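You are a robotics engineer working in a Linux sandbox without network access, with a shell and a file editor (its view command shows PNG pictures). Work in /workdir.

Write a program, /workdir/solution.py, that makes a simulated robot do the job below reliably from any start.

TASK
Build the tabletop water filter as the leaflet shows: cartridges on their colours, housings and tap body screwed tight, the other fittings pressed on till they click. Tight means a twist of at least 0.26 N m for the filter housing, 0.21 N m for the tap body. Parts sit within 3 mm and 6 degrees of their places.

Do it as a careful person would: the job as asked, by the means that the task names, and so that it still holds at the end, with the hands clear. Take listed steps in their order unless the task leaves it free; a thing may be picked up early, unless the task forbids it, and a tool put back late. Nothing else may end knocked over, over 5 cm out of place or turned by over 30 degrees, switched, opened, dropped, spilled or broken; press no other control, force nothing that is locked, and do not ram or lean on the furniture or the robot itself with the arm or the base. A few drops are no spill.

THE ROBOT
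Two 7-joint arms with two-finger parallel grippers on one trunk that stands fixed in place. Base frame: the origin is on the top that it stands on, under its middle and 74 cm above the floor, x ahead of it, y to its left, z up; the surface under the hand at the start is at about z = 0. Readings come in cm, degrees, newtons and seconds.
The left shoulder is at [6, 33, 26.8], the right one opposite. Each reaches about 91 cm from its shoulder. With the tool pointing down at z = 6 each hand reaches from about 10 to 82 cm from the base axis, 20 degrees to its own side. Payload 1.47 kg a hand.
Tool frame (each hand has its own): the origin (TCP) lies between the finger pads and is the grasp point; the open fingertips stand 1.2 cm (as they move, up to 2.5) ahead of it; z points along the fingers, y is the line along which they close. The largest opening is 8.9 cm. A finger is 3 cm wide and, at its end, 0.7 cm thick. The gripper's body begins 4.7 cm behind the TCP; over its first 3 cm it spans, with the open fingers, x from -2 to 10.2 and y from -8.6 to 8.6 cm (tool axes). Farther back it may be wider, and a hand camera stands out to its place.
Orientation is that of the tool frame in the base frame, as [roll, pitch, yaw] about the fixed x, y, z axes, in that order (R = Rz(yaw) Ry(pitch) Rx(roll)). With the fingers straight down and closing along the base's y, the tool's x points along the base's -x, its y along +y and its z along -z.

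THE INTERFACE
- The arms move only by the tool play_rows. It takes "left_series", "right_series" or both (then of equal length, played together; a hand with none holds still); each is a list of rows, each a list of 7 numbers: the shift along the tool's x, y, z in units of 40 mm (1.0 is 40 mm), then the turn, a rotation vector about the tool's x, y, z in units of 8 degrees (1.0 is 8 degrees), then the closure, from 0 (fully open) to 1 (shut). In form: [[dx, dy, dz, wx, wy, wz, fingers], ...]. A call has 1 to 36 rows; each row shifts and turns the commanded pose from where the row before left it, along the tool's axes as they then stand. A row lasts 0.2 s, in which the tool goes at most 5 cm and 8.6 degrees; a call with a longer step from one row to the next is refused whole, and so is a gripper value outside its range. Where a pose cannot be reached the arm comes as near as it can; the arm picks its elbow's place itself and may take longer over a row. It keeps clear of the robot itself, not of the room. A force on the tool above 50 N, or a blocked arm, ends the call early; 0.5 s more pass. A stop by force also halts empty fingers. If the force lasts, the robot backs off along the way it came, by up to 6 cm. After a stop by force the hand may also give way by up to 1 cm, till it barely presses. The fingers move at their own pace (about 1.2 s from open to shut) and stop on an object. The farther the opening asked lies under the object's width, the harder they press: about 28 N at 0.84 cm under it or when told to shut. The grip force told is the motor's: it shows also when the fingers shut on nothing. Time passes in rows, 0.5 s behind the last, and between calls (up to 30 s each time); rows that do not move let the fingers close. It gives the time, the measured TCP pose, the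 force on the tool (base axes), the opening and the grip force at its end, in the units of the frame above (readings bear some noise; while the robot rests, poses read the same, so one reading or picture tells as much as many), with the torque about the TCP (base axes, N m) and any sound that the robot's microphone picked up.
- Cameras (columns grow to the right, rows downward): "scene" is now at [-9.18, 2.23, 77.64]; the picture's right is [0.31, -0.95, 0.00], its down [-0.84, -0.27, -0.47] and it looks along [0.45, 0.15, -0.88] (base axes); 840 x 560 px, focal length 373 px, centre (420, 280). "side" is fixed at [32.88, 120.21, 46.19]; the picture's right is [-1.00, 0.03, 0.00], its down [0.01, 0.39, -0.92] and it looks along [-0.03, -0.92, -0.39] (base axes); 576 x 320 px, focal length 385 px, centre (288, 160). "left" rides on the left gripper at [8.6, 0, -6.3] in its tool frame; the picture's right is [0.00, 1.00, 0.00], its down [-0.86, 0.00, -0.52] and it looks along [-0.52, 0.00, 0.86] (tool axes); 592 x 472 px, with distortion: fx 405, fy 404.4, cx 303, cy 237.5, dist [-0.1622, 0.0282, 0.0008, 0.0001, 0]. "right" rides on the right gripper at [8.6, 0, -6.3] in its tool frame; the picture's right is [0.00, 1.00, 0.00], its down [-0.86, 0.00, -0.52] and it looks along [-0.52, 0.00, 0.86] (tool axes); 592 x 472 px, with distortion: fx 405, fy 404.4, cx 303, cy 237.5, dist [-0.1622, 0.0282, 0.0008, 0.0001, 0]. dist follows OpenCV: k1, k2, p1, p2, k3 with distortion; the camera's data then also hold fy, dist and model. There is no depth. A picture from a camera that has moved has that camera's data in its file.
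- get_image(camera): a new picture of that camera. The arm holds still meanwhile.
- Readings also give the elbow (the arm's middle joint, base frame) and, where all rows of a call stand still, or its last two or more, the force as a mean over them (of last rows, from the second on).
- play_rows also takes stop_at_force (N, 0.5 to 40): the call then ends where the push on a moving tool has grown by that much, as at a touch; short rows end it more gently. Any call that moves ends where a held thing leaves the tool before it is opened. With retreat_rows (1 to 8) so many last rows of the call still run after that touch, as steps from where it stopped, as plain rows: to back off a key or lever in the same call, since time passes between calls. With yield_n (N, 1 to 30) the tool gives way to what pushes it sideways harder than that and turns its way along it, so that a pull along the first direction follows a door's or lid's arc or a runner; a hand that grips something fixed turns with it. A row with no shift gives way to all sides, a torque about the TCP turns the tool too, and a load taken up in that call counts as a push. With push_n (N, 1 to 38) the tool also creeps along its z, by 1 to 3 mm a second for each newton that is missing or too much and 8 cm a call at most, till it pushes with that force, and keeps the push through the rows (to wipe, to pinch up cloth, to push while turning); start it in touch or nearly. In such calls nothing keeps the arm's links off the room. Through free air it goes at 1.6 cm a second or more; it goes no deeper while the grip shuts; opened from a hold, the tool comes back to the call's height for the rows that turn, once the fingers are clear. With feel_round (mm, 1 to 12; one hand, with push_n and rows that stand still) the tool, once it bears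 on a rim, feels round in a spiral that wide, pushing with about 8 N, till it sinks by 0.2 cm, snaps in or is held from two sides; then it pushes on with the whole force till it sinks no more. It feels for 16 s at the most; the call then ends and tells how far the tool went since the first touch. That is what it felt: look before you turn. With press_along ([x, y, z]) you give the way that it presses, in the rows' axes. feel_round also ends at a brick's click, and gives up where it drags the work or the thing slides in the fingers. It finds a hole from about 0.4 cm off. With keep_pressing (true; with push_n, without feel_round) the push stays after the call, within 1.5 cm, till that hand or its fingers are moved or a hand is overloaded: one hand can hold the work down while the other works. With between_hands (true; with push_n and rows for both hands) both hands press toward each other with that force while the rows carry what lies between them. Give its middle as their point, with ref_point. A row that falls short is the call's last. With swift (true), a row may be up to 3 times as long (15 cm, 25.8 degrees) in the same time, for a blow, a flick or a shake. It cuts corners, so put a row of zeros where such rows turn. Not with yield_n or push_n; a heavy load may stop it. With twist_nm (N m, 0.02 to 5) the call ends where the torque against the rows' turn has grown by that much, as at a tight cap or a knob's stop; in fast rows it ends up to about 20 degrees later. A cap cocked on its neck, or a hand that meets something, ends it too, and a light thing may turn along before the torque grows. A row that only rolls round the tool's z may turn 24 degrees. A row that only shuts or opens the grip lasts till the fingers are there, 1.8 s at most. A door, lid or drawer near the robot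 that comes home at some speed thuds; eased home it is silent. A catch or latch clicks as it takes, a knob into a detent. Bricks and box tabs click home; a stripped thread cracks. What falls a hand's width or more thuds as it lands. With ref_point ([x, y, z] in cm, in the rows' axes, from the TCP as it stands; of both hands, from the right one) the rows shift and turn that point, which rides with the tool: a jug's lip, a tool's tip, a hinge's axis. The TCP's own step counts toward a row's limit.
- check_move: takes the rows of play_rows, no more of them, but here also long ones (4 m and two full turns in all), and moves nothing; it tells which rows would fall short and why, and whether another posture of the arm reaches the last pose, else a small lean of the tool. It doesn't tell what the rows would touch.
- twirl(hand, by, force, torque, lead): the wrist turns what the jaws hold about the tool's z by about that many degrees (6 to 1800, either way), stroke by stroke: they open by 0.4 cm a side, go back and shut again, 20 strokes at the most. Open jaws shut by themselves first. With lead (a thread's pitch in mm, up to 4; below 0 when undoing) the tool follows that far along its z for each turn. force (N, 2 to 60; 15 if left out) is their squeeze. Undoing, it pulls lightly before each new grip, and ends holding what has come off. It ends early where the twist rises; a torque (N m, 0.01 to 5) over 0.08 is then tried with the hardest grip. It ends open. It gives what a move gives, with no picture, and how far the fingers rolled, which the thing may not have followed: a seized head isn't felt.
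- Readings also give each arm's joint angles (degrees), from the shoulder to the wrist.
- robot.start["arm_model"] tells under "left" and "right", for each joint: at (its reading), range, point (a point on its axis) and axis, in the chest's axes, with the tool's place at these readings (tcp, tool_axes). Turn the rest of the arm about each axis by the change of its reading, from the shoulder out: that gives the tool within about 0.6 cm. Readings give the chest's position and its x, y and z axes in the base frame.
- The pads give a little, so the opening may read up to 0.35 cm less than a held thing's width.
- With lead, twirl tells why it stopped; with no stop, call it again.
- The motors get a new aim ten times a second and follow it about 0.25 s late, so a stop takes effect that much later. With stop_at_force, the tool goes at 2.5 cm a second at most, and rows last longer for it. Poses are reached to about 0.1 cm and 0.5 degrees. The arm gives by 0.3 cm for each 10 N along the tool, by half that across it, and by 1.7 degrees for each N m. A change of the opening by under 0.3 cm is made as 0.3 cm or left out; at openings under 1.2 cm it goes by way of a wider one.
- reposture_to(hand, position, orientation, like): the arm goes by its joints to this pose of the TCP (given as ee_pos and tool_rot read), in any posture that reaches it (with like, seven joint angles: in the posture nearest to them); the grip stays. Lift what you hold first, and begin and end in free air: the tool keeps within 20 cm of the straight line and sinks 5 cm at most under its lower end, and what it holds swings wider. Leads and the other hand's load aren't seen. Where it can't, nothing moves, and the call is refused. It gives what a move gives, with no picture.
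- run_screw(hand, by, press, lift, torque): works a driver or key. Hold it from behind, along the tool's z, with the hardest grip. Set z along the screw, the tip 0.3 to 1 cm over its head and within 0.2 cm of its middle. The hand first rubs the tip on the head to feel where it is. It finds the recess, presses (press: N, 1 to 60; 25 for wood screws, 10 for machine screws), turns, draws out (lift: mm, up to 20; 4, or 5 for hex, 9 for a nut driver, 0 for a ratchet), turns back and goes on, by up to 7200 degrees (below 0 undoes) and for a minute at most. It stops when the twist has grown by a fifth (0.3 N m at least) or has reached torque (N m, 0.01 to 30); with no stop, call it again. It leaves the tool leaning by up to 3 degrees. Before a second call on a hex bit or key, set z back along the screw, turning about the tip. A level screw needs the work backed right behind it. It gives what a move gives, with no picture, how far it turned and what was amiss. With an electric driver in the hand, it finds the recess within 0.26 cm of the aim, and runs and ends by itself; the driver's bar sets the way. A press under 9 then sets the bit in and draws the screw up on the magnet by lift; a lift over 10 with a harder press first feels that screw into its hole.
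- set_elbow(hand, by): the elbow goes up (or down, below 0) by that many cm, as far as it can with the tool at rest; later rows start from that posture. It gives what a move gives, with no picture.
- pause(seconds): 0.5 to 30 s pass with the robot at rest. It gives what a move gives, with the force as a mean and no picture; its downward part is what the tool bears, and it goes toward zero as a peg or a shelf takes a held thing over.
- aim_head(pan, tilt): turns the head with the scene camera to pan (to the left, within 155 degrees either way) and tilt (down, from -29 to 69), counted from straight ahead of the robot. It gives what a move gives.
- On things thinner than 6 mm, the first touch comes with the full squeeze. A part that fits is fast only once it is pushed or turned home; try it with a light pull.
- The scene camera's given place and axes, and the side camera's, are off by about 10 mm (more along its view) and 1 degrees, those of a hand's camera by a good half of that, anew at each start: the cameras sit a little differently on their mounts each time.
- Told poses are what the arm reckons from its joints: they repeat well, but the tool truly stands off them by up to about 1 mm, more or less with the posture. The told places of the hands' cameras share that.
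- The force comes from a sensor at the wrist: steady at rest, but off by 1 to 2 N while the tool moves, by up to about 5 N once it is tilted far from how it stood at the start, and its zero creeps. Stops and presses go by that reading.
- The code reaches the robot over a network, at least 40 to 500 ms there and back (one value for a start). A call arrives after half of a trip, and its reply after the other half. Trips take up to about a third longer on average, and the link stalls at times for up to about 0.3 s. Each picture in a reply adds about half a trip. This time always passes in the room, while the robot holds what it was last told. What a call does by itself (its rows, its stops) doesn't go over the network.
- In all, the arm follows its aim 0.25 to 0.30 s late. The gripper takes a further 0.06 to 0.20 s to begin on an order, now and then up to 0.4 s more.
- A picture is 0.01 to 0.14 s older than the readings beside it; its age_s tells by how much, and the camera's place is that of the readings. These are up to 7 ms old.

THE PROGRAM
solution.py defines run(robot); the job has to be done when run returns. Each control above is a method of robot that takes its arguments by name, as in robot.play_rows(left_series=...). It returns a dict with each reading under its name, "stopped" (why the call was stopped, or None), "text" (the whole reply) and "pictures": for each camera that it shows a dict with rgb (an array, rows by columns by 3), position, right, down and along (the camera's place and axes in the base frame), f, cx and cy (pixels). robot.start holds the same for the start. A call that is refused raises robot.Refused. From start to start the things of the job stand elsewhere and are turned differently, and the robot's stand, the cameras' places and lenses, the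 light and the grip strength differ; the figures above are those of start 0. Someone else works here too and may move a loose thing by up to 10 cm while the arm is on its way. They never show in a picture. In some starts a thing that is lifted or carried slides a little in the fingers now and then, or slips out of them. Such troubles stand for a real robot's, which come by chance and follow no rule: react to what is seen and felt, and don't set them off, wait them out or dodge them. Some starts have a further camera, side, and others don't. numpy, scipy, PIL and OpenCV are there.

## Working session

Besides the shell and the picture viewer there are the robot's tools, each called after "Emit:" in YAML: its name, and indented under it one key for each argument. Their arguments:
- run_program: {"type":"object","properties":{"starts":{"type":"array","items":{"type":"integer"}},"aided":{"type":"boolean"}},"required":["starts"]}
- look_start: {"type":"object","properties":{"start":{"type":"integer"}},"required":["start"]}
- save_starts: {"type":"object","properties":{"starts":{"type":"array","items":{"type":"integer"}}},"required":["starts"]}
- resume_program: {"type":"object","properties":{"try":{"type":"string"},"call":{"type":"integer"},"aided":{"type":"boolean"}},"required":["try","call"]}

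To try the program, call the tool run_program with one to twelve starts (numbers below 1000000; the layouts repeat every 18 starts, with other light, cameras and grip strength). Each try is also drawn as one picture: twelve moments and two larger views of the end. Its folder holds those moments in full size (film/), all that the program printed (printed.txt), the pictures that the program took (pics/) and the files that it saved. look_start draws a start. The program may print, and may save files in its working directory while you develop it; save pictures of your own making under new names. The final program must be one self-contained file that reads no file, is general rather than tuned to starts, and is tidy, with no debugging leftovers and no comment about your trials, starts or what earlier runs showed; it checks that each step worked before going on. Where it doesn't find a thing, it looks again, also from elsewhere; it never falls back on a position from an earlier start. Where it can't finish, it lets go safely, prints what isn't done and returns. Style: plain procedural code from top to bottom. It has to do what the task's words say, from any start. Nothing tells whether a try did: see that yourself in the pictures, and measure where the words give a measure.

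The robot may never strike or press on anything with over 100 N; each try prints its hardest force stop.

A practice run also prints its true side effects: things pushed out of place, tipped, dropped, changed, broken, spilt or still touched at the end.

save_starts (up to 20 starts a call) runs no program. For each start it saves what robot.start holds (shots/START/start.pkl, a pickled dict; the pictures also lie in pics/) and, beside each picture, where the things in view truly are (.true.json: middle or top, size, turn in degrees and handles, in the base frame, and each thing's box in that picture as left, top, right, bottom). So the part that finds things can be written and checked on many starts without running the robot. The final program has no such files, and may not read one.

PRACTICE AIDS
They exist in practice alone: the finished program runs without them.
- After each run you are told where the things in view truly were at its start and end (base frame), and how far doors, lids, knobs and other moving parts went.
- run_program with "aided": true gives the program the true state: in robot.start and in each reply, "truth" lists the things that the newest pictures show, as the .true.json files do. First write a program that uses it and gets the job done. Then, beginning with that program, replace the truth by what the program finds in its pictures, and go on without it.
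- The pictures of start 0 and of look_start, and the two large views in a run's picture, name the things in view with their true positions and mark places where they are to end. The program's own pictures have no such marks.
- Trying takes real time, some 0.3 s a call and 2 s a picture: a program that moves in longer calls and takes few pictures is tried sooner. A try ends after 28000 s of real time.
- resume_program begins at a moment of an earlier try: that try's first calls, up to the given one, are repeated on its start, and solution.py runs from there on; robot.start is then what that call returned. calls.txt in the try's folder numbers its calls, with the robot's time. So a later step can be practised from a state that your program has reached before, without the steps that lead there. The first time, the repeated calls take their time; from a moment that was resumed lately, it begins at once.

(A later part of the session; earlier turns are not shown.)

```bash
cd /workdir; ls; wc -l src/*.py
```

```text
__pycache__
build.py
c6.pkl
cal1.pkl
cal1.py
cl.sh
core.py
dev.py
dv.py
fake.py
kin0.py
lg.py
lib0.py
m1.pkl
m1.py
m10.py
m11.py
m2.pkl
m2.py
m3.py
m4.py
m5.py
m6.py
m7.py
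m8.py
m9.pkl
m9.py
mkw.py
mont.py
ortho.py
ov.py
pics
runs
shots
solution.py
src
src_c3
src_c6
start0
t1.py
t10.py
t11.py
t12.py
t13.py
t14.py
t15.py
t16.py
t17.py
t18.py
t19.py
t2.py
t20.py
t21.py
t22.py
t23.py
t3.py
t4.py
t5.py
t6.py
t7.py
t8.py
t9.py
u.py
v
vis0.py
w
x
   96 src/10_head.py
  147 src/20_arm.py
  243 src/30_move.py
  140 src/40_shapes.py
  243 src/50_see.py
  175 src/60_find.py
  124 src/65_room.py
  259 src/70_plan.py
   83 src/75_survey.py
  288 src/80_handle.py
   98 src/90_job.py
 1896 total
```

```bash
cd /workdir; cat src/10_head.py src/20_arm.py src/30_move.py
```

```text
"""Builds the tabletop water filter as its leaflet shows.

Lengths are in cm and angles in degrees. Poses are 4 x 4 matrices in the robot's base frame.
"""
import time
from functools import lru_cache
from itertools import islice, pairwise, product

import cv2
import numpy as np
from scipy.spatial.transform import Rotation

HANDS = ("left", "right")
SIDE = {"left": 1, "right": -1}
OTHER = {"left": "right", "right": "left"}
FULL_OPEN = 8.89
UP = np.array([0.0, 0.0, 1.0])

S = {}  # all that the program knows at the moment


class Trouble(Exception):
    """A step did not work."""


class Moved(Exception):
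    """A thing was seen to lie otherwise than was thought."""


class Lost(Exception):
    """A thing is neither in the fingers nor where it was."""


# ---------------------------------------------------------------- poses

def turn(axis, degrees):
    """The pose that turns about an axis through the origin."""
    x, y, z = np.asarray(axis, float) / np.linalg.norm(axis)
    k = np.array([[0, -z, y], [z, 0, -x], [-y, x, 0]])
    pose = np.eye(4)
    pose[:3, :3] += np.sin(np.radians(degrees)) * k + (1 - np.cos(np.radians(degrees))) * k @ k
    return pose


def shift(x, y, z):
    pose = np.eye(4)
    pose[:3, 3] = x, y, z
    return pose


def placed(x, y, z, yaw=0.0):
    return shift(x, y, z) @ turn(UP, yaw)


def raised(pose, height):
    return shift(0, 0, height) @ pose


def inverse(pose):
    back = np.eye(4)
    back[:3, :3] = pose[:3, :3].T
    back[:3, 3] = -pose[:3, :3].T @ pose[:3, 3]
    return back


def carry(pose, points):
    return points @ pose[:3, :3].T + pose[:3, 3]


def nudged(pose, change):
    """The pose shifted by change[:3] and turned by the rotation vector change[3:], in its own axes."""
    step = shift(*change[:3])
    step[:3, :3] = cv2.Rodrigues(np.radians(np.asarray(change[3:], float)))[0]
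    return pose @ step


def turn_vector(matrix):
    return np.degrees(cv2.Rodrigues(np.ascontiguousarray(matrix[:3, :3]))[0].ravel())


def wrap(degrees):
    return (degrees + 180) % 360 - 180


def bearing(vector):
    return np.degrees(np.arctan2(vector[1], vector[0]))


def heading(degrees):
    return np.array([np.cos(np.radians(degrees)), np.sin(np.radians(degrees)), 0.0])


def pointing_down(point, yaw, tilt=0.0):
    """A tool pose with the camera's side toward yaw; tilt lifts that side."""
    return placed(*point, yaw) @ turn((0, 1, 0), -tilt) @ np.diag([1.0, -1.0, -1.0, 1.0])


# ---------------------------------------------------------------- the robot's shape

def read_pose(hand):
    pose = shift(*S["reading"][hand + "_ee_pos"])
    pose[:3, :3] = Rotation.from_euler("xyz", S["reading"][hand + "_tool_rot"], degrees=True).as_matrix()
    return pose


def tool(hand):
    """The tool's pose: by the newest picture if nothing has moved since, or else as read."""
    return S["fine"][hand] if hand in S["fine"] else read_pose(hand)


def joints(hand):
    return np.array(S["reading"][hand + "_joint angles"], float)


def opening(hand):
    return S["reading"][hand + "_opening"]


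def force(hand):
    return np.array(S["reading"][hand + "_contact_force"], float)


def fingertip(width):
    """How far the fingertips stand ahead of the TCP at this opening."""
    return np.sqrt(5.5 ** 2 - (width / 2 - 0.9) ** 2) - 3.0


def learn_arms(start):
    for hand in HANDS:
        model = start["arm_model"][hand]
        chest = np.array(start["chest position"], float)
        axes = np.array(model["axis"], float)
        axes /= np.linalg.norm(axes, axis=1)[:, None]
        rest = shift(*(model["tcp"] + chest))
        rest[:3, :3] = Rotation.from_matrix(np.array(model["tool_axes"]).T).as_matrix()
        cross = np.array([[[0, -z, y], [z, 0, -x], [-y, x, 0]] for x, y, z in axes])
        S[hand] = {"at": np.array(model["at"]), "range": np.array(model["range"]), "rest": rest,
                   "points": np.array(model["point"]) + chest, "axes": axes, "cross": cross,
                   "grip": FULL_OPEN, "load": None, "mount": MOUNT, "bias": np.eye(4),
                   "finger margin": 90, "white": np.array([1.03, 1, 0.96], np.float32)}
    choose_park(PARKS[0])


def forward(hand, angles):
    """The tool's pose and each joint's point and axis at these joint angles."""
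    arm = S[hand]
    change = np.radians(angles - arm["at"])[:, None, None]
    turns = np.eye(3) + np.sin(change) * arm["cross"] + (1 - np.cos(change)) * (arm["cross"] @ arm["cross"])
    steps = np.zeros((7, 4, 4))
    steps[:, :3, :3], steps[:, 3, 3] = turns, 1
    steps[:, :3, 3] = arm["points"] - np.einsum("nij,nj->ni", turns, arm["points"])
    for k in range(1, 7):
        steps[k] = steps[k - 1] @ steps[k]
    points = np.einsum("nij,nj->ni", steps[:, :3, :3], arm["points"]) + steps[:, :3, 3]
    return steps[6] @ arm["rest"], points, np.einsum("nij,nj->ni", steps[:, :3, :3], arm["axes"])


def solve(hand, angles, goal, rounds=6):
    """The joint angles nearest to the given ones that reach the goal, or None."""
    for _ in range(rounds):
        pose, points, axes = forward(hand, angles)
        miss = np.r_[(goal[:3, 3] - pose[:3, 3]) / 30, np.radians(turn_vector(goal @ inverse(pose)))]
        size = np.linalg.norm(miss)
        if size < 0.004:
            return angles
        arms = (pose[:3, 3] - points) / 30
        sweep = axes[:, [1, 2, 0]] * arms[:, [2, 0, 1]] - axes[:, [2, 0, 1]] * arms[:, [1, 2, 0]]
        jacobian = np.hstack([sweep, axes])
        step = jacobian @ np.linalg.solve(jacobian.T @ jacobian + 5e-4 * np.eye(6), miss)
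        angles = angles + np.degrees(step * min(1, 0.5 / np.abs(step).max()))
    return None


def joint_margin(hand, angles):
    low, high = S[hand]["range"].T
    return min((angles - low).min(), (high - angles).min())


def arm_balls(hand, angles):
    """Balls (x, y, z, radius) that hold the arm: 9 for column and shoulder, 7 to the elbow, 9 to the flange."""
    pose, points, axes = forward(hand, angles)
    shoulder, elbow, wrist = points[1], points[3], points[4]
    upper = (points[2] - shoulder) / np.linalg.norm(points[2] - shoulder)
    fore = axes[4] * np.sign(axes[4] @ (wrist - elbow))
    bulge = -SIDE[hand] * axes[1]
    balls = [(shoulder - UP * 24.8, 6.0), (shoulder - UP * 19, 5.0), (shoulder - UP * 14, 5.0),
             (shoulder - UP * 9, 5.3), (shoulder - UP * 3, 5.5), (shoulder, 5.8),
             (shoulder + 7 * bulge, 6.0), (shoulder + 8 * bulge + 7 * upper, 5.5),
             (shoulder + 6 * bulge + 13 * upper, 5.5)]
    balls += [(shoulder + k * upper, 5.5) for k in (12, 18, 24)]
    balls += [(elbow + k * axes[3], 5.5) for k in (-5, 0, 5)] + [(wrist - 30 * fore, 5.5)]
    balls += [(wrist - k * fore, 5.0) for k in (24, 18, 12, 6, 0)]
    balls += [((wrist + pose[:3, 3] - 24.7 * pose[:3, 2]) / 2, 5.0)]
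    balls += [(pose[:3, 3] - k * pose[:3, 2], 4.4) for k in (25, 20, 15)]
    return pose, np.array([[*centre, radius] for centre, radius in balls])


MAST = np.array([[0, 0, 2, 6.8], [0, 0, 6, 6.5], [0, 0, 10, 6.0], [5, 0, 10.5, 3.5]]
                + [[-0.15 * k, 0, 11 + k, 3.5] for k in range(5, 66, 5)], float)


@lru_cache(maxsize=200)
def gripper_points(width):
    """Points on the gripper's skin in the tool frame: those of the fingers, and those of the rest."""
    tip, half = fingertip(width), width / 2
    fingers = [(x, side * (half + out), tip - back)
               for back, thick in ((0, 0.7), (0.8, 1.45), (1.7, 1.45), (2.6, 1.45), (3.5, 1.45), (4.4, 1.45))
               for x in (-1.5, -0.75, 0, 0.75, 1.5) for out in (0, thick) for side in (-1, 1)]
    swing = np.radians(54.15) - np.arcsin((half - 0.9) / 5.5)
    heel, knee = np.array([half + 1.45, tip - 4.4]), np.array([3.5 + 5.3 * np.cos(swing), 5.3 * np.sin(swing) - 8.95])
    rest = [(x, side * y, z) for part in np.linspace(1 / 6, 1, 6) for y, z in [heel + part * (knee - heel)]
            for x in np.array([-1, 0, 1]) * (1.5 if part < 0.7 else 0.9) for side in (-1, 1)]
    rest += [(x, y, -5.0) for x in (-1.8, 0, 1.8) for y in np.linspace(-5.2, 5.2, 7)]
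    for z, wide, long in ((-7.7, 2.4, 5.4), (-9.5, 3.3, 5.2), (-12, 3.9, 4.6)):
        rest += [(wide * np.cos(a), long * np.sin(a), z) for a in np.radians(np.arange(0, 360, 22.5))]
    rest += [(x, y, z) for x, z in ((6.9, -5.9), (9.0, -4.65), (10.3, -6.7), (8.2, -8.0), (-5.5, -10.5), (-5.5, -14.5))
             for y in (-1.4, 0, 1.4)]
    rest += [(x, 0, z) for x, z in ((6.5, -9.5), (5.0, -11.0))]
    return np.array(fingers, float), np.array(rest, float)


def hand_points(width, load=None):
    return np.vstack(gripper_points(width) + (() if load is None else (load,)))


def standing_balls(hand, angles):
    """Balls round an arm that stands still, with its gripper."""
    pose, balls = arm_balls(hand, angles)
    spots = np.array([(0, 0, -9, 5), (0, 5, -5, 4), (0, -5, -5, 4), (0, 4, 0, 2.5), (0, -4, 0, 2.5), (9, 0, -7, 3)], float)
    return np.vstack([balls, np.c_[carry(pose, spots[:, :3]), spots[:, 3]]])


def self_gap(hand, angles, points, others):
    """The least distance of the arm and the given tool points from the rest of the robot, and the arm's balls."""
    pose, balls = arm_balls(hand, angles)
    skin = carry(pose, points)
    fixed = np.vstack([others, balls[:12]])
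    gap = (np.linalg.norm(skin[:, None] - fixed[:, :3], axis=2) - fixed[:, 3]).min()
    for moving, still in ((balls[9:], others), (balls[19:], balls[:9])):
        apart = np.linalg.norm(moving[:, None, :3] - still[:, :3], axis=2) - moving[:, 3:] - still[:, 3]
        gap = min(gap, apart.min())
    return gap, balls


# ---------------------------------------------------------------- moving

CELL, MAP_CORNER, MAP_SHAPE = 0.25, np.array([-60.0, -120.0]), (640, 960)
TRAVEL_HEIGHT = 12.5  # what travels stays above every loose thing
ROLL_LIMIT = 165  # of the last joint
PARKS = (115, 160)  # bearings at which an idle arm's shoulder bulges away from the middle of the table


def cells(points):
    index = ((points[..., :2] - MAP_CORNER) / CELL).astype(int)
    return np.clip(index[..., 0], 0, MAP_SHAPE[0] - 1), np.clip(index[..., 1], 0, MAP_SHAPE[1] - 1)


def widened(heights, margin):
    size = 2 * int(round(margin / CELL)) + 1
    return cv2.dilate(heights, cv2.getStructuringElement(cv2.MORPH_ELLIPSE, (size, size)))


def headroom(heights, points):
    """How far the points stay above the height map at the least (over the last axis of a stack)."""
    return (points[..., 2] - heights[cells(points)]).min(axis=-1)


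def polar(hand, pose):
    """A pose as bearing and distance from the shoulder, height, lean (two numbers) and yaw, both from the bearing."""
    offset = pose[:3, 3] - S[hand]["points"][1]
    local = turn(UP, -bearing(offset)) @ pose
    lean = np.cross(-UP, local[:3, 2])
    angle = np.degrees(np.arctan2(np.linalg.norm(lean), -local[2, 2]))
    lean *= angle / max(np.linalg.norm(lean), 1e-9)
    yaw = bearing((nudged(np.eye(4), np.r_[0, 0, 0, -lean]) @ local)[:3, 0])
    return np.array([bearing(offset), np.hypot(*offset[:2]), pose[2, 3], lean[0], lean[1], yaw])


def from_polar(hand, values):
    around, distance, height, lean_x, lean_y, yaw = values
    x, y, _ = S[hand]["points"][1] + distance * heading(around)
    return nudged(placed(x, y, height, around), (0, 0, 0, lean_x, lean_y, 0)) @ pointing_down((0, 0, 0), yaw)


def rows_apart(start, goal, step=4.9):
    return max(np.linalg.norm((goal - start)[:3, 3]) / step, np.linalg.norm(turn_vector(inverse(start) @ goal)) / 8.4)


def line(start, goal, step=4.9):
    """Poses on the straight way to the goal, a row apart."""
    way, rotation = goal[:3, 3] - start[:3, 3], turn_vector(inverse(start) @ goal)
    count = int(rows_apart(start, goal, step)) + 1
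    return [shift(*(way * k / count)) @ nudged(start, np.r_[0, 0, 0, rotation * k / count])
            for k in range(1, count + 1)]


def through(start, corners):
    """Poses on the straight ways from corner to corner, a row apart."""
    poses = [start]
    for corner in corners:
        if np.abs(corner - poses[-1]).max() > 1e-3:
            poses += line(poses[-1], corner)
    return poses[1:]


def roll_sense(hand):
    """1 where the last joint turns the tool about its z, -1 where against it."""
    return np.sign(S[hand]["axes"][6] @ S[hand]["rest"][:3, 2])


def lean(pose):
    return np.degrees(np.arccos(np.clip(-pose[2, 2], -1, 1)))


def posture(hand, pose):
    """The joint angles that put the tool at the pose with the elbow up, or None."""
    angles, place = np.array([0, 0, 0, 100.0, 0, 80, 0]), polar(hand, pose)
    if place[1] > 84:
        return None
    home = polar(hand, forward(hand, angles)[0])
    angles[0] = np.sign(S[hand]["axes"][0][2]) * wrap(place[0] - home[0])
    angles[6] = roll_sense(hand) * home[5]
    for part in (0.5, 1):
        angles = solve(hand, angles, from_polar(hand, [place[0], *(home + part * (place - home))[1:5], 0]), 12)
        if angles is None:
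            return None
    angles[6] = wrap(angles[6] + turn_vector(inverse(forward(hand, angles)[0]) @ pose)[2] * roll_sense(hand))
    return angles if abs(angles[6]) < ROLL_LIMIT else None


def is_clear(hand, angles, points, others, room):
    """Whether the arm keeps off its joints' ends, the rest of the robot and the room."""
    if angles is None or joint_margin(hand, angles) < 6:
        return False
    apart, balls = self_gap(hand, angles, points[::3], others)
    return apart > 1 and headroom(room["widest"], balls[12:, :3] - balls[12:, 3:] * UP) > 0.5


def follow(hand, angles, poses, points, others, room):
    """The joint angles after rows through the poses, or None where the arm cannot go or would touch something."""
    for pose in poses:
        angles = None if angles is None else solve(hand, angles, pose)
        if not is_clear(hand, angles, points, others, room):
            return None
    return angles


def rest_of_robot(hand):
    return np.vstack([MAST, standing_balls(OTHER[hand], joints(OTHER[hand]))])


def lacking_height(pose, points, room, floor):
    """How far the tool has to be raised to be above the floor and well above all that is under it."""
    skin = carry(pose, points)
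    return max(2.2 - headroom(room["wide"], skin), floor - skin[:, 2].min())


def exits(pose, points, room, extra):
    """The ways from a pose to the height of travel, as corners: straight up, or first back along a leaning tool."""
    up = raised(pose, max(1.5 - headroom(room["roomy"], carry(pose, points)), 0))
    back = line(up, up @ shift(0, 0, -11), 1)
    free = lean(pose) > 10 and all(headroom(room["roomy"], carry(spot, points)) > 0.5 for spot in back)
    return [way + [raised(way[-1], max(lacking_height(way[-1], points, room, TRAVEL_HEIGHT) + extra, 0))]
            for way in [[pose], [pose, up, back[-1]]][:1 + free]]


def sweep(stops, step):
    """Joint angles on the even way from stop to stop, at most step apart."""
    return [angles for first, last in pairwise(stops)
            for angles in np.linspace(first, last, int(np.abs((last - first) * (1, 1, 1, 1, 1, 1, 0.4)).max() / step) + 2)[1:]]


def route(hand, start, angles, goal, points, room, others):
    """A free way to the goal: poses up, stops in joint angles, poses down, and the angles at its end; or None."""
    if np.linalg.norm((goal - start)[:2, 3]) < 6 and np.linalg.norm(turn_vector(inverse(start) @ goal)) < 35:
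        level = line(raised(start, max(goal[2, 3] - start[2, 3], 0)), raised(goal, max(start[2, 3] - goal[2, 3], 0)), 1)
        lift = max(0.8 - min(headroom(room["near"], carry(pose, points)) for pose in level), 0)
        poses = through(start, [raised(start, level[0][2, 3] + lift - start[2, 3]), raised(level[-1], lift), goal])
        end = follow(hand, angles, poses, points, others, room)
        if end is not None:
            return poses, [], [], end
    for extra in (0.5, 5, 12):
        for out, into in product(exits(start, points, room, extra), exits(goal, points, room, extra)):
            up, down = through(start, out), through(into[-1], into[::-1])
            first, last = follow(hand, angles, up, points, others, room), posture(hand, into[-1])
            end = follow(hand, last, down, points, others, room)
            if first is None or end is None:
                continue
            for stops in ([first, last], [first, np.r_[first[0], last[1:]], last], [first, np.r_[last[0], first[1:]], last]):
                if all(lacking_height(forward(hand, angles)[0], points, room, TRAVEL_HEIGHT) < 0.7
                       and is_clear(hand, angles, points, others, room) for angles in sweep(stops, 6)):
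                    return up, stops, down, end
    return None


def command(name, **arguments):
    """Calls one of the robot's controls and keeps its readings."""
    try:
        S["reading"], S["fine"] = getattr(S["robot"], name)(**arguments), {}
    except S["robot"].Refused as refusal:
        raise Trouble("a move was refused: %s" % refusal) from None
    S["heard"] += str(S["reading"].get("heard") or "")
    if "left the tool" in (S["reading"].get("stopped") or ""):
        raise Lost("it has slipped out of the fingers")
    return S["reading"]


def rows_through(start, poses, width):
    rows = []
    for pose in poses:
        step = inverse(start) @ pose
        closure = np.clip(1 - width / FULL_OPEN, 0, 1)
        rows.append([float(value) for value in (*step[:3, 3] / 4, *turn_vector(step) / 8, closure)])
        start = pose
    return rows


def play(hand, poses, **options):
    """Takes the tool through the poses; returns why it stopped early, or None."""
    for first in range(0, len(poses), 34):
        part = poses[first:first + 34]
        part = line(tool(hand), part[0], 4.98) + part[1:]
        reply = command("play_rows", **{hand + "_series": rows_through(tool(hand), part, S[hand]["grip"])}, **options)
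        if reply["stopped"]:
            return reply["stopped"]
    return None


def go(hand, poses):
    stopped = poses and play(hand, poses + poses[-1:])
    if stopped or poses and np.linalg.norm(tool(hand)[:3, 3] - poses[-1][:3, 3]) > 0.6:
        raise Trouble("the %s hand did not get there: %s" % (hand, stopped))


def swing(hand, angles, pose):
    """Takes the arm by its joints to the pose, in the posture nearest to the angles."""
    rotation = Rotation.from_matrix(pose[:3, :3]).as_euler("xyz", degrees=True)
    if command("reposture_to", hand=hand, position=pose[:3, 3].tolist(), orientation=rotation.tolist(),
               like=angles.tolist())["stopped"]:
        raise Trouble("the %s arm was stopped" % hand)


def tool_points(hand):
    return hand_points(max(S[hand]["grip"], opening(hand)), S[hand]["load"])


def free_way(hand, goal):
    return route(hand, tool(hand), joints(hand), goal, tool_points(hand), S["room"], rest_of_robot(hand))


def park_pose(hand):
    return from_polar(hand, [SIDE[hand] * S["park"], 42, 44, 0, 0, 0])


def choose_park(around):
    S["park"] = around
    for hand in HANDS:
        S[hand]["parked"] = posture(hand, park_pose(hand))


def travel(hand, goal, detour=True):
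    """Takes the tool to the goal through free air: in rows if the posture stays good that way, or else by joints."""
    way = free_way(hand, goal)
    if way is None and detour:
        park(hand)
        way = free_way(hand, goal)
    if way is None:
        raise Trouble("no free way for the %s hand" % hand)
    up, stops, down, end = way
    corners = [tool(hand)] + up
    for pose, beyond in pairwise(forward(hand, angles)[0] for angles in sweep(stops, 1)):
        corners += [pose] if rows_apart(corners[-1], beyond) > 1 else []
    poses = through(tool(hand), corners + [forward(hand, last)[0] for last in stops[-1:]] + down)
    by_rows = follow(hand, joints(hand), poses, tool_points(hand), rest_of_robot(hand), S["room"])
    if not stops or by_rows is not None and np.abs(by_rows - end).max() < 20:
        return go(hand, poses)
    go(hand, up)
    for angles in sweep(stops, 80):
        swing(hand, angles, forward(hand, angles)[0])
    go(hand, down)


def park(hand):
    """Takes the arm out of the way."""
    if np.linalg.norm(tool(hand)[:3, 3] - park_pose(hand)[:3, 3]) > 2:
        travel(hand, park_pose(hand), False)
```

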